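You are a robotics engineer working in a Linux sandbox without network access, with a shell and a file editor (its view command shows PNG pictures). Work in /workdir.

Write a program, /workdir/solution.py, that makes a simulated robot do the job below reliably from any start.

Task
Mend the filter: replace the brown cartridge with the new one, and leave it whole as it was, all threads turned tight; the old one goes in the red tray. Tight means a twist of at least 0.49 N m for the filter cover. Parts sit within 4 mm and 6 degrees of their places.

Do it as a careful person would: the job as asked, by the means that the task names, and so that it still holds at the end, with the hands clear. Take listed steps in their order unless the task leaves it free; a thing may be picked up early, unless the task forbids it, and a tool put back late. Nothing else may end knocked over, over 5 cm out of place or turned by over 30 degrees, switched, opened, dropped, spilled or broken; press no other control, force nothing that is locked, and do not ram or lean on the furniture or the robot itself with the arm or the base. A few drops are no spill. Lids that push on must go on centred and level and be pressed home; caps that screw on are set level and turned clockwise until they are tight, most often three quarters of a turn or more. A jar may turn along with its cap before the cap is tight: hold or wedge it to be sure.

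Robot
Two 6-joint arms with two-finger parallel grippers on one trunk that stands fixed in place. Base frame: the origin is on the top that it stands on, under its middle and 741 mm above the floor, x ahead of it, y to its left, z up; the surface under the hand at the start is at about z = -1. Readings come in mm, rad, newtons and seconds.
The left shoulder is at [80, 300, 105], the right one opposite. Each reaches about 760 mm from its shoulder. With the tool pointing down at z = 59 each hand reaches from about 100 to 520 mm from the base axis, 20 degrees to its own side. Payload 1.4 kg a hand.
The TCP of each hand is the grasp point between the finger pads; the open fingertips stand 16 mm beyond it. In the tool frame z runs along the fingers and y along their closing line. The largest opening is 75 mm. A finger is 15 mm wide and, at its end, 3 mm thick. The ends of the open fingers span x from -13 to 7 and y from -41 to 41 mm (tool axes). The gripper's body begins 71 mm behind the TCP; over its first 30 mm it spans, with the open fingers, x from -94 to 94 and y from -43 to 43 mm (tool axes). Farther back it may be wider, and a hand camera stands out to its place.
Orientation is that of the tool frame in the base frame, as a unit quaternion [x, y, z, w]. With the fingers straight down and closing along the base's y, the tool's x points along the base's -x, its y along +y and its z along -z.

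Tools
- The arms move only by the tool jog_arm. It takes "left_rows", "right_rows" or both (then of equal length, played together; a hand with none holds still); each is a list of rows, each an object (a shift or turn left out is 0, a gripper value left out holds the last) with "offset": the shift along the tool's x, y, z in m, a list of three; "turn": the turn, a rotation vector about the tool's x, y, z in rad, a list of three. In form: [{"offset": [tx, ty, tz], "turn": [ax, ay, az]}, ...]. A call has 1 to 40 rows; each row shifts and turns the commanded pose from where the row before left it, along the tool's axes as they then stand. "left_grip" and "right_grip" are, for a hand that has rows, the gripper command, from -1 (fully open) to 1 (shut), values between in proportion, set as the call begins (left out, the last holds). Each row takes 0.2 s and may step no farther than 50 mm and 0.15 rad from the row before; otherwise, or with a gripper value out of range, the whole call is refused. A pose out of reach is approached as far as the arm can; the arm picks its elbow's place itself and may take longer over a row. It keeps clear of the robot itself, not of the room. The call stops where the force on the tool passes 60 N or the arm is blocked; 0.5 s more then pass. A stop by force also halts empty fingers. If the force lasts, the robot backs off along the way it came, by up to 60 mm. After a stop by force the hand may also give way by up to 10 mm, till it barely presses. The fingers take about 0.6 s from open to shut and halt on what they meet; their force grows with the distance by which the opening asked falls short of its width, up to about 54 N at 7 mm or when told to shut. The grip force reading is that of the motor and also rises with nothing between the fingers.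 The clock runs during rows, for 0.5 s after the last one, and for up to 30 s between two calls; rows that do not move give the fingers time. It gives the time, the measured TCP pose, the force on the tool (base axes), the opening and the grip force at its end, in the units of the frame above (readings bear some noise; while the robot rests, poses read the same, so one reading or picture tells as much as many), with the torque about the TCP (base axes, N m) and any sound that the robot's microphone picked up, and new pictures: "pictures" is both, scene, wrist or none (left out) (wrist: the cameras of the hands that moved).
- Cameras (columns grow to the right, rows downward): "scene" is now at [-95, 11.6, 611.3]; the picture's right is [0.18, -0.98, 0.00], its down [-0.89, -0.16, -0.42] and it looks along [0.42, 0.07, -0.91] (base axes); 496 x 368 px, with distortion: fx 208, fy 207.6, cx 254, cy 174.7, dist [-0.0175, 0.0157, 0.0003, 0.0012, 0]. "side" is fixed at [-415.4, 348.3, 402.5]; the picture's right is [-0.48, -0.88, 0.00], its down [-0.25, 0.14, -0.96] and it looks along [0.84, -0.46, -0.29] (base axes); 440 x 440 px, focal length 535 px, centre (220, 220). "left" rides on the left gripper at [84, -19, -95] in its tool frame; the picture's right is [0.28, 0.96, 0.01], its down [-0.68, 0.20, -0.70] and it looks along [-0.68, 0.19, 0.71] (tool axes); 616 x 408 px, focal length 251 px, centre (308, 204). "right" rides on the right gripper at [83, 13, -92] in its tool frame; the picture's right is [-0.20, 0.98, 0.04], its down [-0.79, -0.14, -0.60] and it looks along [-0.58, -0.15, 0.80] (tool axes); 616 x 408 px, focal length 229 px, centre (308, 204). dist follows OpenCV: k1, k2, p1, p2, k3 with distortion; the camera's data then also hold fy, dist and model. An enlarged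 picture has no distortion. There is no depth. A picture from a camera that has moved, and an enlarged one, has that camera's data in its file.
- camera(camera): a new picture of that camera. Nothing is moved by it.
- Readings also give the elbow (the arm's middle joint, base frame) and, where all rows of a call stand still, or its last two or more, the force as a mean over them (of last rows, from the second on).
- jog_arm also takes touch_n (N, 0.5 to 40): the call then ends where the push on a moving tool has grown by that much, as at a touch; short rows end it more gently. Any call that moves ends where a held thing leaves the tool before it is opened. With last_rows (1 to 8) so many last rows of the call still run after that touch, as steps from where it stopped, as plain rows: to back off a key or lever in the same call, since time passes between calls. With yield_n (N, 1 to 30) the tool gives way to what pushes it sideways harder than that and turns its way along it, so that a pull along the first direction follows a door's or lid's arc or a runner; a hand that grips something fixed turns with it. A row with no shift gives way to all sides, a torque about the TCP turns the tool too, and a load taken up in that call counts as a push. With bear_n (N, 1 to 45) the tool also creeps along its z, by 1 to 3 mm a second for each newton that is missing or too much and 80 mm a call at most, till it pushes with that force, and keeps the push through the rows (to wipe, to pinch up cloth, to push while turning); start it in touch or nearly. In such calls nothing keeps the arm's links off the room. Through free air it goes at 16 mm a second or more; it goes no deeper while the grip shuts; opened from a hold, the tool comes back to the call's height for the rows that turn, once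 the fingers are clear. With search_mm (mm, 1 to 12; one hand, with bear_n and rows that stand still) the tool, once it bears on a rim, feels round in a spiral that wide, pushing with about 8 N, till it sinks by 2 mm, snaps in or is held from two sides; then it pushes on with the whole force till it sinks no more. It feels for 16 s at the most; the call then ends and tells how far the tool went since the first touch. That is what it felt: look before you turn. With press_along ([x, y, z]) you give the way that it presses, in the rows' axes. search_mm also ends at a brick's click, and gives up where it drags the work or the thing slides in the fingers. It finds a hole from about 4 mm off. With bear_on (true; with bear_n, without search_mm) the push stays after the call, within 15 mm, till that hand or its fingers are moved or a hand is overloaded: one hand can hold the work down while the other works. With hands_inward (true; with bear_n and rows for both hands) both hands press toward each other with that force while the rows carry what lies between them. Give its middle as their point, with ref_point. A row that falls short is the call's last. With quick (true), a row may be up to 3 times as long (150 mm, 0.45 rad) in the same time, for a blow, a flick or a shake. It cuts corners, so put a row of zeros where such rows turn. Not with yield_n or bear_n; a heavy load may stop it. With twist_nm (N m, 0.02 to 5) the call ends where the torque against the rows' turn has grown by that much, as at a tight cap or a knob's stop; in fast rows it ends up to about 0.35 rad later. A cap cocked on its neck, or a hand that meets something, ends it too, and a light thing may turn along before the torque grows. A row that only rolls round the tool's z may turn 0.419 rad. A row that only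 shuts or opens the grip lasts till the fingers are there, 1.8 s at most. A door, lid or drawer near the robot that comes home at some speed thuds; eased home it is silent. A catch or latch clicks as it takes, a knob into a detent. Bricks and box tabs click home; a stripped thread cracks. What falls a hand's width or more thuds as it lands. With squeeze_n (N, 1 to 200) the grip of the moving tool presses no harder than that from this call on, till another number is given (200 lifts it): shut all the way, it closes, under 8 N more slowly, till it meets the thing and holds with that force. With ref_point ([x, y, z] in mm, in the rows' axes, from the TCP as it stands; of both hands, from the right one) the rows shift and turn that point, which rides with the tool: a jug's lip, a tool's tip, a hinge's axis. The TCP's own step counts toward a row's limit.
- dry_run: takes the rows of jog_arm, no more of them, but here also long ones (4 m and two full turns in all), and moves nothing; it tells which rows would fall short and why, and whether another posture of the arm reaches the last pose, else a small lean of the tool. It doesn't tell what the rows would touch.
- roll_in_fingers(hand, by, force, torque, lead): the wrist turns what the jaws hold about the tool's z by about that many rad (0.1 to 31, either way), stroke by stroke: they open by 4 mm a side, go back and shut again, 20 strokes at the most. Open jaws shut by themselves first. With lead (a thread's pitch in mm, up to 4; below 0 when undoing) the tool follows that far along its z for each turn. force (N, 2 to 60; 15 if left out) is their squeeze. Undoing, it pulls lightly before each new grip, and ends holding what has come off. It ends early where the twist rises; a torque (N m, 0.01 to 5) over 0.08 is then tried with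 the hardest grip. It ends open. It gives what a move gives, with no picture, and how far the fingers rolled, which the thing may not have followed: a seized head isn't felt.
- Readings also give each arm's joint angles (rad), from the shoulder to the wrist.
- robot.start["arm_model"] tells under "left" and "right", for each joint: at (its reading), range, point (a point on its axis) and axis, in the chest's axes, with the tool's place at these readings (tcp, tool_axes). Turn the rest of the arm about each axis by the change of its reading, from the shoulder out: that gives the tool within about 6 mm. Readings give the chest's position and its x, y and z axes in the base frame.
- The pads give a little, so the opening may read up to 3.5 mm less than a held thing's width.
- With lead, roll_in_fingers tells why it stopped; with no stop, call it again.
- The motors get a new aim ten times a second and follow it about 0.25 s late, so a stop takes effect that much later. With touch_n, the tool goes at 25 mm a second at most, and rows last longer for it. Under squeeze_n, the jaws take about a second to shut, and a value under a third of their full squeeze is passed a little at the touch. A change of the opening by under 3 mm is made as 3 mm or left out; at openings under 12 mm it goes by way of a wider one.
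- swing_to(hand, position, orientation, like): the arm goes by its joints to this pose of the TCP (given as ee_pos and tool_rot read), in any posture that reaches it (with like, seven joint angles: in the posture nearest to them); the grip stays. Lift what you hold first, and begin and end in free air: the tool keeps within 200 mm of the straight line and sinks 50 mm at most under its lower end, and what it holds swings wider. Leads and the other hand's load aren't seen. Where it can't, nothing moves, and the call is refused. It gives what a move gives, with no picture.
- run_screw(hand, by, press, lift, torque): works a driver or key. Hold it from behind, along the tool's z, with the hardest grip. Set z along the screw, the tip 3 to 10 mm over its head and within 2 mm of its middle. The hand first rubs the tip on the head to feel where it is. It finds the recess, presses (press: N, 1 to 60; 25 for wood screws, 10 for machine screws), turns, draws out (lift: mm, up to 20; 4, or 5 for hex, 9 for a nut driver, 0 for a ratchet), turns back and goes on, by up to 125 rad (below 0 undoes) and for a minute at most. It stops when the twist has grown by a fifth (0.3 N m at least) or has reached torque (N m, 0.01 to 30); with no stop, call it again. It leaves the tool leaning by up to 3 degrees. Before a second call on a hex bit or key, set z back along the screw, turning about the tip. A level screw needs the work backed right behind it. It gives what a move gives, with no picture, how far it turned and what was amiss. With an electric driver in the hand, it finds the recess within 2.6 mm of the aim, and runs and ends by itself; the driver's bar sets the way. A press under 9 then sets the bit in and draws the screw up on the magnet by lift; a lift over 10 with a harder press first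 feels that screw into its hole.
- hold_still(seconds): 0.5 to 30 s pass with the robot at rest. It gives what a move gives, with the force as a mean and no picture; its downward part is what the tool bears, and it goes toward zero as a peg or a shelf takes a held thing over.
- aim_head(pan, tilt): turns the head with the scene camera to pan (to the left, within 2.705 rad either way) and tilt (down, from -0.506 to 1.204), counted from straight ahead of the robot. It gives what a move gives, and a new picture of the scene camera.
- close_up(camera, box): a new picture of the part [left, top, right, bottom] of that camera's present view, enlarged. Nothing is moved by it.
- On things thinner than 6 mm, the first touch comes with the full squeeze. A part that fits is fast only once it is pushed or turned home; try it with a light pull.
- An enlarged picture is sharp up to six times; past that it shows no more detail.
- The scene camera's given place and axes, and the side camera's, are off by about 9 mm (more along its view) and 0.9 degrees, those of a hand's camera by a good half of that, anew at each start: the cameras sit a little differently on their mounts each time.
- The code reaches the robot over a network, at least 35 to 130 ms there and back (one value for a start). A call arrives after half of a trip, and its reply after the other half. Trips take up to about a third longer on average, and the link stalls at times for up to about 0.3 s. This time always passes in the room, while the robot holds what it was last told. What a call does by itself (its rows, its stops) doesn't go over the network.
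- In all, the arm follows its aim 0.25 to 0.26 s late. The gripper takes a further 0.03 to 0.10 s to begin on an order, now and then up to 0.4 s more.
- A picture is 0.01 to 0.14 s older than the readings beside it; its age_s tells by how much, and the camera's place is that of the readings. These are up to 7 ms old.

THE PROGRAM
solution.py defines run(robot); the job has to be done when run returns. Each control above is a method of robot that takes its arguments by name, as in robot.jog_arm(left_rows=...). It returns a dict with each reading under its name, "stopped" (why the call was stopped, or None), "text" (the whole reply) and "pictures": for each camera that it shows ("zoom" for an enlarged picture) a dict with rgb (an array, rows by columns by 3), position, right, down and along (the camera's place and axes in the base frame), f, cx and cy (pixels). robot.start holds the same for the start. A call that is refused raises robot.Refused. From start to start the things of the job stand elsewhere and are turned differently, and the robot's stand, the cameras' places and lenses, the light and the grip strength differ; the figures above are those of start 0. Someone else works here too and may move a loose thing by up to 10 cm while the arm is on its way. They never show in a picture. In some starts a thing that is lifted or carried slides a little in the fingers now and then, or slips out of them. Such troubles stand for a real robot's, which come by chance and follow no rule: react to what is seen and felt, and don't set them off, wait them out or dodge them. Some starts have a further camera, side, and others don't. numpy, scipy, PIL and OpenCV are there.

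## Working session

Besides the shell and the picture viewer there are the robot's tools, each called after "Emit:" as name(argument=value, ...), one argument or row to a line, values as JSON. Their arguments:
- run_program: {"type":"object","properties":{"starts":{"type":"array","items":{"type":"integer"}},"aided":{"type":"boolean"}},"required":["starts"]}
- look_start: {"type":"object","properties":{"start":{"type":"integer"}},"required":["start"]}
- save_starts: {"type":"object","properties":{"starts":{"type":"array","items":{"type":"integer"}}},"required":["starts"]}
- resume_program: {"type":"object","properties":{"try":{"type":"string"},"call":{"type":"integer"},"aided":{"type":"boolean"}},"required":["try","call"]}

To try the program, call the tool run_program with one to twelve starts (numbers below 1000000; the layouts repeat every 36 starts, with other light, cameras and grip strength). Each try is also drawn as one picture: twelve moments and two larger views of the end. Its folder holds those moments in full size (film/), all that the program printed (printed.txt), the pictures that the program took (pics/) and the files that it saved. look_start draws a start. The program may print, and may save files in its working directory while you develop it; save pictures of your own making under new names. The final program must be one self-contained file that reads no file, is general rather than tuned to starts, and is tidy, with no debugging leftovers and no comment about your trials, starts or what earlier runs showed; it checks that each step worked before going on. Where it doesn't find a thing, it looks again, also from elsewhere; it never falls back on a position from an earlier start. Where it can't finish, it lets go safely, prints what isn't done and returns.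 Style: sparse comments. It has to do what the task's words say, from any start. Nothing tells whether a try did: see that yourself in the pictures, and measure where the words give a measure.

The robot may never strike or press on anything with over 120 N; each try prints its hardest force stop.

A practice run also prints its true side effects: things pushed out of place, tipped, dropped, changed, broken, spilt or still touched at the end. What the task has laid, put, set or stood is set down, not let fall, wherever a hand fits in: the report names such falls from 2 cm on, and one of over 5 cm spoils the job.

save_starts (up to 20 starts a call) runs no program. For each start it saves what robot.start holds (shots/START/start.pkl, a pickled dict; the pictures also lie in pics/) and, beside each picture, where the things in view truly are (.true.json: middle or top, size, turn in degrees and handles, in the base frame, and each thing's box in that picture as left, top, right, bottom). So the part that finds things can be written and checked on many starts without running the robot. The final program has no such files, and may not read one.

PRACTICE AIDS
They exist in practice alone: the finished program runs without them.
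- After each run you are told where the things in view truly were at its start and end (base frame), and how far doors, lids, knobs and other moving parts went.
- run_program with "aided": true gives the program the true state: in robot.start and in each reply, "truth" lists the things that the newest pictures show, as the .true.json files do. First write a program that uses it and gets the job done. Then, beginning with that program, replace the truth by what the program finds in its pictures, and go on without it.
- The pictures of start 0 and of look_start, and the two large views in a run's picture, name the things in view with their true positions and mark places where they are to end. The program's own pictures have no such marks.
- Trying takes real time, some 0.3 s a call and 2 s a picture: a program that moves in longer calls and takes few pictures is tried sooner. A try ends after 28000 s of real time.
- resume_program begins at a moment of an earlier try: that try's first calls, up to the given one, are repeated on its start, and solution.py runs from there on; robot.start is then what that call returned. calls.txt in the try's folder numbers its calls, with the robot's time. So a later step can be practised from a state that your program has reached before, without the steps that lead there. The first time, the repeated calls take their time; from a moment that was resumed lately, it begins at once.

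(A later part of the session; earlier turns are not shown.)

```bash
cd /workdir && ls -la . src tools tmp runs
```

```text
.:
total 48
drwxr-xr-x  9 agent agent 4096 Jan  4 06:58 .
drwxr-xr-x 22 root  root  4096 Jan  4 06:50 ..
drwxr-xr-x  2 agent agent 4096 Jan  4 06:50 pics
drwxr-xr-x 16 agent agent 4096 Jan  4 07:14 runs
drwxr-xr-x 21 agent agent 4096 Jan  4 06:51 shots
-rw-r--r--  1 agent agent 7558 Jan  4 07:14 solution.py
drwxr-xr-x  2 agent agent 4096 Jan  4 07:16 src
drwxr-xr-x  3 agent agent 4096 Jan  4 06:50 start0
drwxr-xr-x  2 agent agent 4096 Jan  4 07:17 tmp
drwxr-xr-x  2 agent agent 4096 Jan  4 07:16 tools

runs:
total 64
drwxr-xr-x 16 agent agent 4096 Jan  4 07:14 .
drwxr-xr-x  9 agent agent 4096 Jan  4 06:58 ..
drwxr-xr-x  2 agent agent 4096 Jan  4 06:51 002_start0
drwxr-xr-x  4 agent agent 4096 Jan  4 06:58 003_start0
drwxr-xr-x  4 agent agent 4096 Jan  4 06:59 004_start0
drwxr-xr-x  4 agent agent 4096 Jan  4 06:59 004_start3
drwxr-xr-x  4 agent agent 4096 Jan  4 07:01 005_start0
drwxr-xr-x  4 agent agent 4096 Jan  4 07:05 006_start0
drwxr-xr-x  4 agent agent 4096 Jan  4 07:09 007_start0
drwxr-xr-x  4 agent agent 4096 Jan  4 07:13 008_start0
drwxr-xr-x  4 agent agent 4096 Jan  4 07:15 009_start1
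drwxr-xr-x  4 agent agent 4096 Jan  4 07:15 009_start2
drwxr-xr-x  4 agent agent 4096 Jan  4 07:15 009_start3
drwxr-xr-x  4 agent agent 4096 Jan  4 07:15 009_start6
drwxr-xr-x  4 agent agent 4096 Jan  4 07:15 009_start8
drwxr-xr-x  4 agent agent 4096 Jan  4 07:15 009_start9

src:
total 28
drwxr-xr-x 2 agent agent  4096 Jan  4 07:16 .
drwxr-xr-x 9 agent agent  4096 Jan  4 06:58 ..
-rw-r--r-- 1 agent agent  2328 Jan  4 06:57 kin.py
-rw-r--r-- 1 agent agent 14772 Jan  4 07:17 vision.py

tmp:
total 2420
drwxr-xr-x 2 agent agent    4096 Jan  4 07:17 .
drwxr-xr-x 9 agent agent    4096 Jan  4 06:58 ..
-rw-r--r-- 1 agent agent     359 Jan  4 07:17 G.pkl
-rw-r--r-- 1 agent agent  984353 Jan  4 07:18 a.png
-rw-r--r-- 1 agent agent 1427342 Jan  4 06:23 b.png
-rw-r--r-- 1 agent agent    1750 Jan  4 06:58 e1.py
-rw-r--r-- 1 agent agent     725 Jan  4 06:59 e2.py
-rw-r--r-- 1 agent agent    1864 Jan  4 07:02 e3.py
-rw-r--r-- 1 agent agent    1878 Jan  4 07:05 e4.py
-rw-r--r-- 1 agent agent    1635 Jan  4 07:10 e5.py
-rw-r--r-- 1 agent agent    1038 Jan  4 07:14 e6.py
-rw-r--r-- 1 agent agent    1011 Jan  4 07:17 f1.py
-rw-r--r-- 1 agent agent    2011 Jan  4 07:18 f2.py
-rw-r--r-- 1 agent agent    1540 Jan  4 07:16 g1.py
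-rw-r--r-- 1 agent agent    2026 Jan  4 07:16 g2.py
-rw-r--r-- 1 agent agent     955 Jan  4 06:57 k1.py
-rw-r--r-- 1 agent agent    3805 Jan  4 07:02 xarm.py

tools:
total 28
drwxr-xr-x 2 agent agent 4096 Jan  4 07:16 .
drwxr-xr-x 9 agent agent 4096 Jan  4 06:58 ..
-rw-r--r-- 1 agent agent 1139 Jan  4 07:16 dev.py
-rw-r--r-- 1 agent agent 1392 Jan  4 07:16 geom.py
-rw-r--r-- 1 agent agent  695 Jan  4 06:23 mont.py
-rw-r--r-- 1 agent agent  563 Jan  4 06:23 truth.py
-rw-r--r-- 1 agent agent 1155 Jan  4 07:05 xbuild.py
```

```bash
cd /workdir && cat src/kin.py src/vision.py
```

```text
import numpy as np
from scipy.spatial.transform import Rotation as Rot

JOINTS = [0, 1, 3, 4, 5, 6]
UP = np.array([0.0, 0.0, 1.0])


def unit(v):
    return np.asarray(v, float) / np.linalg.norm(v)


def rot(v):
    if a < 1e-12:
        return np.eye(3)
    x, y, z = np.asarray(v, float) / a
    k = np.array([[0, -z, y], [z, 0, -x], [-y, x, 0]])
    return np.eye(3) + np.sin(a) * k + (1 - np.cos(a)) * k @ k


def rotvec(R):
    return Rot.from_matrix(R).as_rotvec()


def aim(azimuth, lean):
    """Tool axes with the fingers leaning from straight down toward azimuth, closing level."""
    return rot(UP * azimuth) @ rot([0, -lean, 0]) @ np.diag([-1.0, 1.0, -1.0])


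class Chain:
    def __init__(self, start, hand):
        m = start["arm_model"][hand]
        axes = np.array(start["chest axes"], float).T
        origin = np.array(start["chest position"], float)
        self.q0 = np.array(m["at"])[JOINTS]
        self.lo, self.hi = np.array(m["range"])[JOINTS].T
        self.points = np.array(m["point"])[JOINTS] @ axes.T + origin
        self.axes = np.array([axes @ unit(m["axis"][j]) for j in JOINTS])
        self.tcp = axes @ np.array(m["tcp"]) + origin
        self.tool = Rot.from_matrix(axes @ np.array(m["tool_axes"]).T).as_matrix()

    def frames(self, q):
        R, t, points, axes = np.eye(3), np.zeros(3), [], []
        for p, a, d in zip(self.points, self.axes, q - self.q0):
            points.append(R @ p + t)
            axes.append(R @ a)
            R = R @ rot(a * d)
            t = points[-1] - R @ p
        return R @ self.tcp + t, R @ self.tool, np.array(points), np.array(axes)

    def fk(self, q):
        return self.frames(q)[:2]

    def ik(self, p, R, q=None):
        q = (self.q0 if q is None else q).copy()
        for _ in range(40):
            tp, tR, points, axes = self.frames(q)
            err = np.r_[(p - tp) / 200, rotvec(R @ tR.T)]
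            if np.linalg.norm(err) < 1e-4:
                return q
            J = np.vstack([np.cross(axes, tp - points).T / 200, axes.T])
            dq = np.linalg.solve(J.T @ J + 1e-4 * np.eye(6), J.T @ err)
            q += dq * min(1, 0.4 / np.abs(dq).max())
        return None

    def margin(self, q):
        return -1 if q is None else float(min((q - self.lo).min(), (self.hi - q).min()))
import cv2
from scipy import ndimage
from scipy.spatial import ConvexHull


def squash(x):
    return 0.5 + 0.5 * np.tanh(x)


def rowdot(a, b):
    return np.sum(a * b, axis=-1)


def unit_rows(a):
    return a / (np.linalg.norm(a, axis=-1, keepdims=True) + 1e-12)


class View:
    """An undistorted picture, its camera, and how well each pixel matches each paint."""

    def __init__(self, picture):
        rgb = np.asarray(picture["rgb"])
        self.f, self.c = float(picture["f"]), np.array([picture["cx"], picture["cy"]], float) - 0.5
        if picture.get("dist") is not None:
            ideal = np.array([[self.f, 0, self.c[0]], [0, self.f, self.c[1]], [0, 0, 1]])
            real = ideal.copy()
            real[1, 1] = picture.get("fy", self.f)
            maps = cv2.initUndistortRectifyMap(real, np.array(picture["dist"], float), None, ideal, rgb.shape[1::-1], cv2.CV_32FC1)
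            rgb = cv2.remap(rgb, *maps, cv2.INTER_LINEAR, borderMode=cv2.BORDER_REPLICATE)
        self.rgb = cv2.GaussianBlur(rgb.astype(np.float32), (0, 0), 0.7) + 4
        self.eye = np.array(picture["position"], float)
        self.R = Rot.from_matrix(np.column_stack([picture[k] for k in ("right", "down", "along")])).as_matrix()
        self.size = np.array(rgb.shape[1::-1])
        self.blockers = []
        self.maps = {}

    def project(self, P):
        d = (P - self.eye) @ self.R
        return self.c + self.f * d[..., :2] / np.maximum(d[..., 2:], 1.0)

    def scale(self, P):
        return self.f / np.maximum((P - self.eye) @ self.R[:, 2], 1.0)

    def inside(self, uv, border=2):
        return np.all((uv >= border) & (uv <= self.size - 1 - border), axis=-1)

    def sample(self, image, uv):
        grid = uv.reshape(-1, uv.shape[-2], 2).astype(np.float32)
        out = np.concatenate([cv2.remap(image, grid[i:i + 30000], None, cv2.INTER_LINEAR, borderMode=cv2.BORDER_REPLICATE)
                              for i in range(0, len(grid), 30000)])
        return out.reshape(uv.shape[:-1] + image.shape[2:])

    def table_colour(self):
        uv = self.project(np.mgrid[20:480:8, -480:480:8, 0:1].reshape(3, -1).T.astype(float))
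        colours = self.sample(self.rgb, uv[self.inside(uv)])
        spread = colours.max(axis=1) / colours.min(axis=1)
        colours = colours[spread <= max(1.45, np.percentile(spread, 25))]
        return np.median(colours / colours.mean(axis=1, keepdims=True), axis=0) * np.median(colours)

    def classify(self, grey):
        r, g, b = np.log(self.rgb / grey.astype(np.float32)).transpose(2, 0, 1)
        light = np.log(self.rgb.mean(axis=2) / np.float32(grey.mean()))
        neutral = squash((0.22 - np.hypot(r - g, g - b)) / 0.07)
        self.maps = {
            "light": light,
            "neutral": neutral,
            "blue": squash((b - r - 0.42) / 0.25),
            "yellow": squash((g - b - 0.45) / 0.2) * squash((g - b - 1.5 * (r - g)) / 0.2) * squash((r - g - 0.08) / 0.08),
            "brown": squash((r - g - 0.2) / 0.1) * squash((2 * (r - g) - (g - b)) / 0.2) * squash((0.8 - (r - g)) / 0.15),
            "red": squash((r - g - 0.55) / 0.15),
            "white": (light - 0.6 * (1 - neutral)) / 0.25,
            "dark": (-light - 0.4 * (1 - neutral)) / 0.5,
        }
        return self


class Lathe:
    """A solid of revolution. The profile (r, z) runs out along the bottom, up, and in along the top."""

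    def __init__(self, profile, paint, rims=()):
        self.profile, self.paint, self.rims = np.array(profile, float), paint, dict(rims)
        self.step = np.roll(self.profile, -1, axis=0) - self.profile
        self.normal = unit_rows(self.step[:, ::-1] * [1, -1])

    def contour(self, eye, gap):
        """Yields points, tangents and outward directions of the outline seen from eye."""
        def spin(rz, phi):
            return np.stack(np.broadcast_arrays(rz[..., 0] * np.cos(phi), rz[..., 0] * np.sin(phi), rz[..., 1]), axis=-1)

        for k, (vertex, step, normal) in enumerate(zip(self.profile, self.step, self.normal)):
            before = self.normal[k - 1]
            if vertex[0] > 0 and before @ step < 0:
                phi = np.linspace(0, 2 * np.pi, int(2 * np.pi * vertex[0] / gap) + 4, endpoint=False)
                P, out = spin(vertex, phi), spin(before + normal, phi)
                facing = [rowdot(spin(n, phi), eye - P) > 0 for n in (before, normal)]
                keep = facing[0] != facing[1]
                if k in self.rims:
                    flat = facing[int(abs(normal[1]) > abs(before[1]))]
                    out[flat] = spin(np.array([self.rims[k], 0.0]), phi)[flat]
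                    keep |= flat
                yield P[keep], spin(np.array([1.0, 0.0]), phi + np.pi / 2)[keep], out[keep]
            if normal[0] > 0.05:
                cos = (vertex[0] - normal[1] * (eye[2] - vertex[1]) / normal[0]) / (np.hypot(*eye[:2]) + 1e-9)
                if abs(cos) < 1:
                    n = int(np.linalg.norm(step) / gap) + 1
                    along = vertex + np.outer((np.arange(n) + 0.5) / n, step)
                    for side in (-1, 1):
                        phi = np.full(n, np.arctan2(eye[1], eye[0]) + side * np.arccos(cos))
                        yield spin(along, phi), spin(unit(step), phi), spin(normal, phi)

    def hits(self, P, D, near, far):
        """Which rays P + t D meet the solid for some t between near and far."""
        (nr, nz), level = self.normal.T, rowdot(self.normal, self.profile)
        pz, dz = level - nz * P[:, 2:], -nz * D[:, 2:]
        pp, pd, dd = (rowdot(a[:, :2], b[:, :2])[:, None] for a, b in ((P, P), (P, D), (D, D)))
        a, b, c = nr ** 2 * dd - dz ** 2, nr ** 2 * pd - pz * dz, nr ** 2 * pp - pz ** 2
        a = np.where(np.abs(a) < 1e-12, 1e-12, a)
        square = np.where(np.abs(nr) < 1e-6, 0, b * b - a * c)
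        met = np.zeros(len(P), bool)
        for sign in (-1, 1):
            t = (-b + sign * np.sqrt(np.maximum(square, 0))) / a
            rz = np.stack([np.sqrt(np.maximum(pp + 2 * t * pd + t * t * dd, 0)), P[:, 2:] + t * D[:, 2:]], axis=-1) - self.profile
            s = rowdot(rz, self.step) / rowdot(self.step, self.step)
            on = (square >= 0) & (s >= 0) & (s <= 1) & (np.abs(rowdot(rz, self.normal)) < 0.01)
            met |= np.any(on & (t > near) & (t < np.reshape(far, (-1, 1))), axis=1)
        return met


class Hull:
    """A convex solid, grown by a rounding radius."""

    def __init__(self, corners, paint, radius=0.0):
        self.corners, self.paint, self.radius = np.array(corners, float), paint, radius
        hull = ConvexHull(self.corners)
        self.planes = hull.equations
        self.edges = [(*np.delete(face, i), k, other) for k, face in enumerate(hull.simplices)
                      for i, other in enumerate(hull.neighbors[k]) if k < other]

    def contour(self, eye, gap):
        facing = self.planes @ np.r_[eye, 1] > self.radius
        for i, j, k, other in self.edges:
            if facing[k] != facing[other]:
                a, step = self.corners[i], self.corners[j] - self.corners[i]
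                n = int(np.linalg.norm(step) / gap) + 1
                P = a + np.outer((np.arange(n) + 0.5) / n, step)
                out = unit(np.cross(step, eye - a))
                out *= np.sign(out @ (self.planes[k, :3] + self.planes[other, :3]))
                yield P + self.radius * out, np.tile(unit(step), (n, 1)), np.tile(out, (n, 1))

    def hits(self, P, D, near, far):
        rate = D @ self.planes[:, :3].T
        rate = np.where(np.abs(rate) < 1e-9, 1e-9, rate)
        t = (0.55 * self.radius - P @ self.planes[:, :3].T - self.planes[:, 3]) / rate
        enter, leave = np.where(rate < 0, t, -np.inf).max(axis=1), np.where(rate > 0, t, np.inf).min(axis=1)
        return np.maximum(enter, near) < np.minimum(leave, far)


def box(x, y, low, high):
    return [(i * x, j * y, z) for i in (-1, 1) for j in (-1, 1) for z in (low, high)]


class Pose:
    def __init__(self, p, R=None):
        self.p, self.R = np.array(p, float), np.eye(3) if R is None else np.array(R, float)

    def __matmul__(self, other):
        return Pose(self.p + self.R @ other.p, self.R @ other.R)

    def __call__(self, points):
        return np.asarray(points, float) @ self.R.T + self.p

    def inverse(self):
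        return Pose(-self.R.T @ self.p, self.R.T)

    def shifted(self, d):
        return Pose(self.p + d, self.R)

    def turned(self, w, about):
        return Pose(about + rot(w) @ (self.p - about), rot(w) @ self.R)

    @property
    def axis(self):
        return self.R[:, 2]


class Outline:
    """The visible outline of some solids at a pose in one view."""

    def __init__(self, view, solids, pose, others=(), gap=3.0):
        eye = pose.inverse()(view.eye)
        pieces = [(*piece, np.full(len(piece[0]), solid.paint)) for solid in solids for piece in solid.contour(eye, gap)]
        P, tangent, out, paint = map(np.concatenate, zip(*pieces))
        P, tangent, out = pose(P), tangent @ pose.R.T, out @ pose.R.T
        uv = view.project(P)
        sight, far = unit_rows(view.eye - P), np.linalg.norm(view.eye - P, axis=1)
        seen, plain = view.inside(uv, 4), np.zeros(len(P), bool)
        for group, at in [(solids, pose), *others, *view.blockers]:
            local, D = at.inverse()(P + 0.05 * out), sight @ at.R
            for solid in group:
                seen &= ~solid.hits(local, D, 0.7, far)
                plain |= (paint == solid.paint) & solid.hits(local, -D, 0.7, 400)
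        seen &= ~(plain & (paint == "dark"))
        along = unit_rows(view.project(P + 0.1 * tangent) - uv)
        normal = along[:, ::-1] * [1, -1]
        normal *= np.sign(rowdot(normal, view.project(P + 0.1 * out) - uv))[:, None]
        self.view, self.P, self.uv, self.normal = view, P[seen], uv[seen], normal[seen]
        self.paint, self.plain = paint[seen], plain[seen]

    def contrast(self, inner, outer):
        """How much each pair of spots looks like the inside and the outside of this outline (up to 1)."""
        view, score = self.view, np.zeros(inner.shape[:-1], np.float32)
        for paint in np.unique(self.paint):
            k = self.paint == paint
            a, b = (view.sample(view.maps[paint], uv[..., k, :]) for uv in (inner, outer))
            if paint in ("white", "dark"):
                step = np.tanh(a - b)
                score[..., k] = np.maximum(step, -0.4 * step) if paint == "white" else step
            else:
                shade = np.subtract(*(view.sample(view.maps["light"], uv[..., k, :]) for uv in (inner, outer)))
                shade = 0.6 * np.minimum(a, b) * np.tanh(np.abs(shade) / 0.2)
                score[..., k] = a - b + shade * np.where(self.plain[k], 1, 0.4)
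        return score

    def scores(self, shifts, reach):
        uv = self.view.project(self.P + shifts[:, None])
        return (self.contrast(uv - reach * self.normal, uv + reach * self.normal) * self.view.inside(uv)).mean(axis=1)

    def edges(self, reach):
        """Distance along each normal to the best edge within reach pixels, and its strength."""
        view = self.view
        d = np.arange(-np.ceil(reach) - 0.5, np.ceil(reach) + 1, 0.5)
        line = self.uv + d[:, None, None] * self.normal
        side = self.normal[:, ::-1] * [1, -1]
        inner, outer = (sum(view.sample(view.rgb, line + a * self.normal + s * side) for s in (-1, 0, 1)) for a in (-0.7, 0.7))
        slope = np.linalg.norm(outer - inner, axis=-1)
        match = self.contrast(line - 2 * self.normal, line + 2 * self.normal)[1:-1]
        low, mid, high = slope[:-2], slope[1:-1], slope[2:]
        worth = (mid > low) * (mid >= high) * match * np.sqrt(mid) * np.exp(-0.7 * (d[1:-1, None] / reach) ** 2)
        best, each = worth.argmax(axis=0), np.arange(len(self.P))
        low, mid, high = (a[best, each] for a in (low, mid, high))
        offset = d[1:-1][best] + 0.25 * np.clip((high - low) / (2 * mid - low - high + 1e-6), -1, 1)
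        return offset, np.clip(match[best, each], 0, 1) * (worth[best, each] > 0)


class Fit:
    """The pose at which solids match the edges in some views, starting from a guess.

    spread: the guess's standard deviations, three shifts (mm) and three turns (rad) about the pivot.
    """

    def __init__(self, views, solids, guess, spread, pivot, others=(), search=None):
        self.pose, self.quality, self.count, self.information = guess, 0.0, 0, np.zeros((6, 6))
        if search is not None:
            self.pose = guess.shifted(best_shift(views, solids, guess, search, others))
        prior = np.diag(1 / np.maximum(np.array(spread, float), 1e-5) ** 2)
        for reach_mm in (6, 5, 4, 3, 2, 1.5, 1.2, 1.2):
            centre = self.pose(pivot)
            rows = [self.measure(Outline(view, solids, self.pose, others, 2.0), centre, reach_mm) for view in views]
            J, offset, weight, agreed = map(np.concatenate, zip(*rows))
            if len(J) < 15:
                self.quality = 0.0
                return
            self.information = (J.T * weight) @ J
            self.quality, self.count = agreed.mean(), int(agreed.sum())
            drift = np.r_[centre - guess(pivot), rotvec(self.pose.R @ guess.R.T)]
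            step = np.linalg.solve(self.information + prior, J.T @ (weight * offset) - prior @ drift)
            self.pose = self.pose.turned(step[3:], centre).shifted(step[:3])

    @staticmethod
    def measure(outline, centre, reach_mm):
        view, P = outline.view, outline.P
        if len(P) == 0:
            return np.zeros((0, 6)), np.zeros(0), np.zeros(0), np.zeros(0, bool)
        reach = max(2.0, reach_mm * view.scale(centre))
        offset, strength = outline.edges(reach)
        grad = np.stack([rowdot(view.project(P + 0.1 * e) - outline.uv, outline.normal) / 0.1 for e in np.eye(3)], axis=1)
        noise = max(0.6, 0.25 * reach)
        weight = np.minimum(strength / 0.5, 1) / (1 + (offset / noise) ** 2) ** 2 / (4 * noise) ** 2
        return np.hstack([grad, np.cross(P - centre, grad)]), offset, weight, (strength > 0.12) & (np.abs(offset) < 2 * noise)


def best_shift(views, solids, pose, search, others):
    outlines = [o for o in (Outline(view, solids, pose, others, 4.0) for view in views) if len(o.P) > 10]
    best, span = np.zeros(3), np.array(search, float)
    for step in (6.0, 3.0):
        grid = np.meshgrid(*(np.arange(-(s // step), s // step + 1) * step for s in span))
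        shifts = best + np.stack(grid, axis=-1).reshape(-1, 3)
        score = sum(o.scores(shifts, max(1.5, 0.6 * step * o.view.scale(o.P.mean(axis=0)))) for o in outlines)
        best = shifts[np.argmax(score - 0.03 * np.linalg.norm(shifts / np.maximum(search, 1), axis=1) ** 2)]
        span = np.minimum(span, 1.5 * step)
    return best
```

```bash
cd /workdir && cat tmp/xarm.py tools/dev.py tools/xbuild.py tmp/g1.py tmp/f2.py tools/mont.py tools/truth.py
```

```text
import pickle
np.set_printoptions(precision=2,suppress=True,linewidth=220)
LOG=open('log.txt','w'); REC=[]
def log(*a):
    print(*a,file=LOG,flush=True)
BAND=np.radians([0.45,1.1,1.1,1.5,0.8,0.7])
class Bot:
    def __init__(s,robot):
        s.robot=robot; s.r=robot.start; s.T={}; s.n=0; s.note(s.r)
    def note(s,r):
        for t in r.get('truth',[]): s.T[t['name']]=t
    def call(s,name,**kw):
        r=getattr(s.robot,name)(**kw); s.n+=1
        if 'left_ee_pos' in r: s.r=r
        s.note(r)
        REC.append((name,kw,r))
        extra=[l for l in r['text'].split('\n') if not l.startswith(('left_','right_','chest','head pan','time_s','left joints','right joints')) and 'times; it has' not in l]
        if extra: log('   TEXT',s.n,extra)
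        return r
    def tr(s,n):
        t=s.T[n]; return f"{n}: {t['centre']} yaw {t['yaw']} tilt {t['tilt']} z {t['foot_top_z']}"
class Arm:
    def __init__(s,bot,h,model=None):
        s.b=bot;s.h=h;s.C=Chain(model or bot.robot.start,h);s.cp,s.cR=s.pose()
        s.base=s.C.points[0]
    def pose(s):
        r=s.b.r;return np.array(r[s.h+'_ee_pos']),Rot.from_quat(r[s.h+'_tool_rot']).as_matrix()
    def q(s):
        return s.C.ik(*s.pose(),np.array(s.b.r[s.h+'_joint angles'])[JOINTS])
    def rows(s,poses,mm=30,rad=0.12):
        rows=[];p,R=s.cp,s.cR
        for p2,R2 in poses:
            d=rotvec(R.T@R2);n=int(max(np.linalg.norm(p2-p)/mm,np.linalg.norm(d)/rad))+1
            for k in range(n):
                rows.append({'offset':((R@rot(d*k/n)).T@(p2-p)/n/1000).tolist(),'turn':(d/n).tolist()})
            p,R=p2,R2
        return rows
    def go(s,poses,mm=30,rad=0.12,grip=None,still=0,tag='',**kw):
        rows=s.rows(poses,mm,rad)+[{}]*still
        if grip is not None: kw[s.h+'_grip']=grip
        for i in range(0,len(rows),40):
            r=s.b.call('jog_arm',**{s.h+'_rows':rows[i:i+40]},**kw)
        if poses: s.cp,s.cR=poses[-1]
        REC[-1]+=((s.h,s.cp,s.cR),)
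        s.show(tag);return r
    def show(s,tag):
        r=s.b.r;pm,Rm=s.pose();q=s.q();qc=s.C.ik(s.cp,s.cR,q)
        log(s.b.n,s.h[0],tag,'t',r['time_s'],'at',pm,'err',pm-s.cp,np.degrees(rotvec(Rm@s.cR.T)).round(1),'dq',np.degrees(q-qc).round(1) if qc is not None else None,'F',r.get(s.h+'_mean force',r[s.h+'_ft_force']),r[s.h+'_torque'],'w',r[s.h+'_gripper_width'],r[s.h+'_grip_force'],r['stopped'] or '')
    def settle(s,p,R,n=4,tol=1.2):
        qt=s.C.ik(p,R,s.q())
        for k in range(n):
            pm,Rm=s.pose()
            log('      settle err',pm-p,np.degrees(rotvec(Rm@R.T)).round(1),np.degrees(s.q()-qt).round(2))
            if np.linalg.norm(pm-p)<tol and np.linalg.norm(rotvec(Rm@R.T))<0.01: return
            q=s.q();qc=s.C.ik(s.cp,s.cR,q);e=qt-q;lead=qc-q
            new=np.where(np.abs(e)<np.radians(0.12),qt+0.5*lead,qt+np.sign(e)*np.maximum(lead*np.sign(e),0.8*BAND))
            s.go([s.C.fk(new)],still=1,tag='settle')
        pm,Rm=s.pose()
        log('      settle err',pm-p,np.degrees(rotvec(Rm@R.T)).round(1),np.degrees(s.q()-qt).round(2))
def proj(p,P):
    d=np.asarray(P,float)-p['position']
    return np.array([p['cx']+p['f']*(d@p['right'])/(d@p['along']),p['cy']+p['f']*(d@p['down'])/(d@p['along'])]),p['f']/(d@p['along'])
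def zoom(b,pic,cam,P,sz):
    uv,k=proj(pic,P)
    return b.call('close_up',camera=cam,box=[uv[0]-sz*k,uv[1]-sz*k,uv[0]+sz*k,uv[1]+sz*k])
def run(robot):
    try: main(Bot(robot))
    finally: pickle.dump((robot.start,REC),open('rec.pkl','wb'))
def travel(A,poses,**kw):
    q=A.C.ik(A.cp,A.cR,A.q());out=[]
    for p,R in poses:
        q2=A.C.ik(p,R,q); assert A.C.margin(q2)>0.0,(p,q2)
        n=int(np.abs(q2-q).max()/0.1)+1
        out+=[A.C.fk(q+(q2-q)*(k+1)/n) for k in range(n)];q=q2
    r=A.go(out,mm=45,rad=0.14,**kw)
    assert 'out of reach' not in r['text']
    return r
import pickle,glob,sys,json
exec(open('src/kin.py').read()+open('src/vision.py').read())
np.set_printoptions(precision=2,suppress=True,linewidth=220)
def load(d):
    s,REC=pickle.load(open(f'runs/{d}/rec.pkl','rb'));return s,REC
def truth(r): return {t['name']:t for t in r['truth']}
def draw(v,items,k=2,flip=False):
    im=cv2.resize(np.clip(v.rgb*1.3,0,255).astype(np.uint8),None,fx=k,fy=k,interpolation=cv2.INTER_CUBIC)
    for i,(solids,pose) in enumerate(items):
        o=Outline(v,solids,pose,[x for j,x in enumerate(items) if j!=i],2.0)
        if not len(o.P): continue
        off,st=o.edges(3)
        for uv,a,b in zip(o.uv,off,st):
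            cv2.circle(im,tuple(np.round(((uv+0.5)*k-0.5)*16).astype(int)),14,(0,255,0) if abs(a)<1.2 and b>0.12 else (255,0,0),-1,cv2.LINE_AA,4)
    return im[::-1,::-1] if flip else im
def save(ims,cols,name='tmp/a.png'):
    h=max(i.shape[0] for i in ims);w=max(i.shape[1] for i in ims);rows=(len(ims)+cols-1)//cols
    M=np.zeros((h*rows,w*cols,3),np.uint8)
    for k,i in enumerate(ims): M[k//cols*h:k//cols*h+i.shape[0],k%cols*w:k%cols*w+i.shape[1]]=i
    cv2.imwrite(name,M[:,:,::-1])
import sys,pickle,base64,os
src=open('src/kin.py').read()+open('tmp/xarm.py').read()
st=None
if len(sys.argv)>2:
    d='runs/'+sys.argv[2]; s,REC=pickle.load(open(d+'/rec.pkl','rb'))
    prev=pickle.load(open(d+'/st.pkl','rb')) if os.path.exists(d+'/st.pkl') else None
    st=prev or {'start':{k:v for k,v in s.items() if k!='pictures'},'pics':{c:{k:v for k,v in p.items() if k!='rgb'} for c,p in s['pictures'].items()},'cmd':{},'T':{t['name']:t for t in s['truth']},'n':0}
    for e in REC[:int(sys.argv[3])-st['n']]:
        if len(e)>3: st['cmd'][e[3][0]]=e[3][1:]
        for t in e[2].get('truth',[]): st['T'][t['name']]=t
    st['n']=int(sys.argv[3])
src+=f"import base64\nST=pickle.loads(base64.b64decode({base64.b64encode(pickle.dumps(st))!r}))\npickle.dump(ST,open('st.pkl','wb'))\n"
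src+='''
def arms(b):
    if ST is None: return Arm(b,'left'),Arm(b,'right'),b.robot.start['pictures']
    b.T={**ST['T'],**b.T};b.n=ST['n']
    A=[Arm(b,h,ST['start']) for h in ('left','right')]
    for a in A:
        if a.h in ST['cmd']: a.cp,a.cR=ST['cmd'][a.h]
    return A[0],A[1],ST['pics']
'''
open('solution.py','w').write(src+open(sys.argv[1]).read())
exec(open('tools/dev.py').read())
G=dict(br=55,bz=26.5,br2=52.5,bz2=29.5,pz=5,px=75,py=62,cr=48.7,cz=50,cr2=41,cz2=62,ci=35,kr=41.2,k0=164,k1=166,kr2=38,k2=170,hl=30,ht=192.5,nr=41.5,nz=40,nr2=39.5,nz2=43,ni=34)
def model(G):
    g=type('G',(),G)
    base=[Lathe([(0,g.pz),(g.br,g.pz),(g.br,g.bz),(g.br2,g.bz2),(g.nr,g.bz2),(g.nr,g.nz),(g.nr2,g.nz2),(g.ni,g.nz2),(g.ni,20),(0,20)],'blue')]
    plate=[Hull(box(g.px-1,g.py-1,1,g.pz-1),'dark',1)]
    cover=[Lathe([(43,30.5),(g.cr,30.5),(g.cr,g.cz),(g.cr2,g.cz2),(g.ci,g.cz2),(g.ci,52),(43,44)],'blue'),
      Lathe([(0,g.k0),(g.kr,g.k0),(g.kr,g.k1),(g.kr2,g.k2),(0,g.k2)],'blue'),Hull(box(g.hl-3,5,g.k2+2,g.ht-3),'blue',3)]
    inner=[Lathe([(14,20),(27.5,20),(27.5,145),(14,145)],'brown'),Lathe([(0,145),(30,145),(30,148),(9,148),(9,162),(0,162)],'yellow')]
    return base,plate,cover,inner
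if __name__=='__main__':
  ims=[]
  for st in (0,3):
    o=pickle.load(open(f'runs/004_start{st}/out.pkl','rb'));T=truth(o[0]);t=T['filter cover']
    pose=Pose([*t['centre'][:2],T['red tray']['foot_top_z'][0]],rot(UP*np.radians(t['yaw'])))
    S=sum(model(G),[])
    for cam,k in (('side',1),('scene',5)):
        grey=View(o[0]['pictures'][cam]).table_colour()
        v=View(o[k]['pictures']['zoom']).classify(grey)
        import time;t0=time.time()
        F=Fit([v],S,pose,[20,20,20,.02,.02,.02],[0,0,90],search=[24,24,24])
        print(F.pose.p-pose.p,np.degrees(rotvec(F.pose.R@pose.R.T)),F.quality,F.count,time.time()-t0)
        ims.append(draw(v,[(S,F.pose)])[:,170:750])
  save(ims,4)
exec(open('tools/dev.py').read());exec(open('tools/geom.py').read())
G=dict(a=-8.3,b=6,c=-28,t0=2.3,t1=7,z1=-11,t2=16,c2=-45,A=-8.3,B=6,C=-28,T0=2.3,T1=7,Z1=-11,T2=16,C2=-45)
def fingers(G,sg,w=75):
    g=type('G',(),G);out=[]
    for s,L in ((sg,((g.a,g.b,g.t0,16),(g.c,7,g.t1,g.z1),(g.c2,8,g.t2,-36))),(-sg,((g.A,g.B,g.T0,16),(g.C,7,g.T1,g.Z1),(g.C2,8,g.T2,-36)))):
        lv=[[(x,s*(w/2+y),z) for x,y in ((xa,0),(xb,0),(xb,t),(xa,t*0.5))] for xa,xb,t,z in L]
        out+=[Hull(lv[0]+lv[1],'dark'),Hull(lv[1]+lv[2],'dark')]
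    return out
PALM=[Hull([(x,y,z) for x in (-60,9) for y in (-70,70) for z in (-34,-40)],'none')]
items=[];Ts=[]
def add(s,h,grey=None):
    v=View(s['pictures'][h]);v.classify(v.table_colour() if grey is None else grey);T=Pose(s[h+'_ee_pos'],Rot.from_quat(s[h+'_tool_rot']).as_matrix())
    for k in ('blue','yellow','brown','red','white','neutral'): del v.maps[k]
    mk=lambda G,sg=(1 if h=='left' else -1),w=s[h+'_gripper_width']:fingers(G,sg,w)
    F=Fit([v],mk(G),T,[5,5,5,.008,.008,.008],[0,0,0],search=[12,12,12])
    items.append([v,mk,F.pose,[0,0,0],[5,5,5,.008,.008,.008],[(PALM,F.pose)]]);Ts.append(T)
for f in sorted(glob.glob('shots/*/start.pkl')):
    s=pickle.load(open(f,'rb'))
    for h in ('left','right'): add(s,h)
for rep in range(2):
    G=refine_geom(G,items,[k for k in G],4)
    for T,i in zip(Ts,items): i[2]=Pose(i[2].p,T.R);i[5]=[(PALM,i[2])]
s,REC=load('005_start0');s7,R7=load('007_start0')
for r,h in ((REC[7][2],'left'),(REC[8][2],'left'),(REC[24][2],'right'),(REC[25][2],'right'),(R7[127-109][2],'right'),(R7[134-109][2],'right')): add(r if 'left_ee_pos' in r else {**REC[6 if h=='left' else 23][2],**r},h,View(s['pictures'][h]).table_colour())
Fs=[Fit([i[0]],i[1](G),Pose(i[2].p,T.R),i[4],i[3],i[5]) for T,i in zip(Ts,items)]
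E=np.array([np.r_[(T.inverse()@F.pose).p,np.degrees(rotvec(T.R.T@F.pose.R))] for T,F in zip(Ts,Fs)])
print(E[:38:2].mean(0),E[1:38:2].mean(0),E[:38].std(0),E[:2],E[38:],sep='\n')
print(np.round([F.quality for F in Fs],2))
import sys
from PIL import Image, ImageDraw
def mont(files, out, cols, scale=1.0, label=True):
    ims=[Image.open(f).convert('RGB') for f in files]
    w=int(max(i.width for i in ims)*scale); h=int(max(i.height for i in ims)*scale)
    rows=(len(ims)+cols-1)//cols
    M=Image.new('RGB',(w*cols,h*rows))
    for k,(i,f) in enumerate(zip(ims,files)):
        i=i.resize((int(i.width*scale),int(i.height*scale)),Image.LANCZOS)
        if label: ImageDraw.Draw(i).text((3,3),'/'.join(f.split('/')[-3:]).replace('/pics',''),fill=(255,255,0))
        M.paste(i,((k%cols)*w,(k//cols)*h))
    M.save(out)
if __name__=='__main__':
    mont(sys.argv[4:],sys.argv[1],int(sys.argv[2]),float(sys.argv[3]))
import json,glob,pickle,sys
for i in sorted(int(p.split('/')[1]) for p in glob.glob('shots/*')):
    T={}
    for f in glob.glob(f'shots/{i}/pics/*.true.json'):
        for t in json.load(open(f))['things']: T[t['name']]=t
    s=pickle.load(open(f'shots/{i}/start.pkl','rb'))
    print(i, list(s['pictures']), s['left_ee_pos'], s['right_ee_pos'], s['head pan, tilt'], s['pictures']['scene']['position'])
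    for n,t in sorted(T.items()):
        if n=='scrap': continue
        print('    ',n,t.get('centre'),t['size'],t['yaw'],t.get('tilt'),t.get('foot_top_z'))
```

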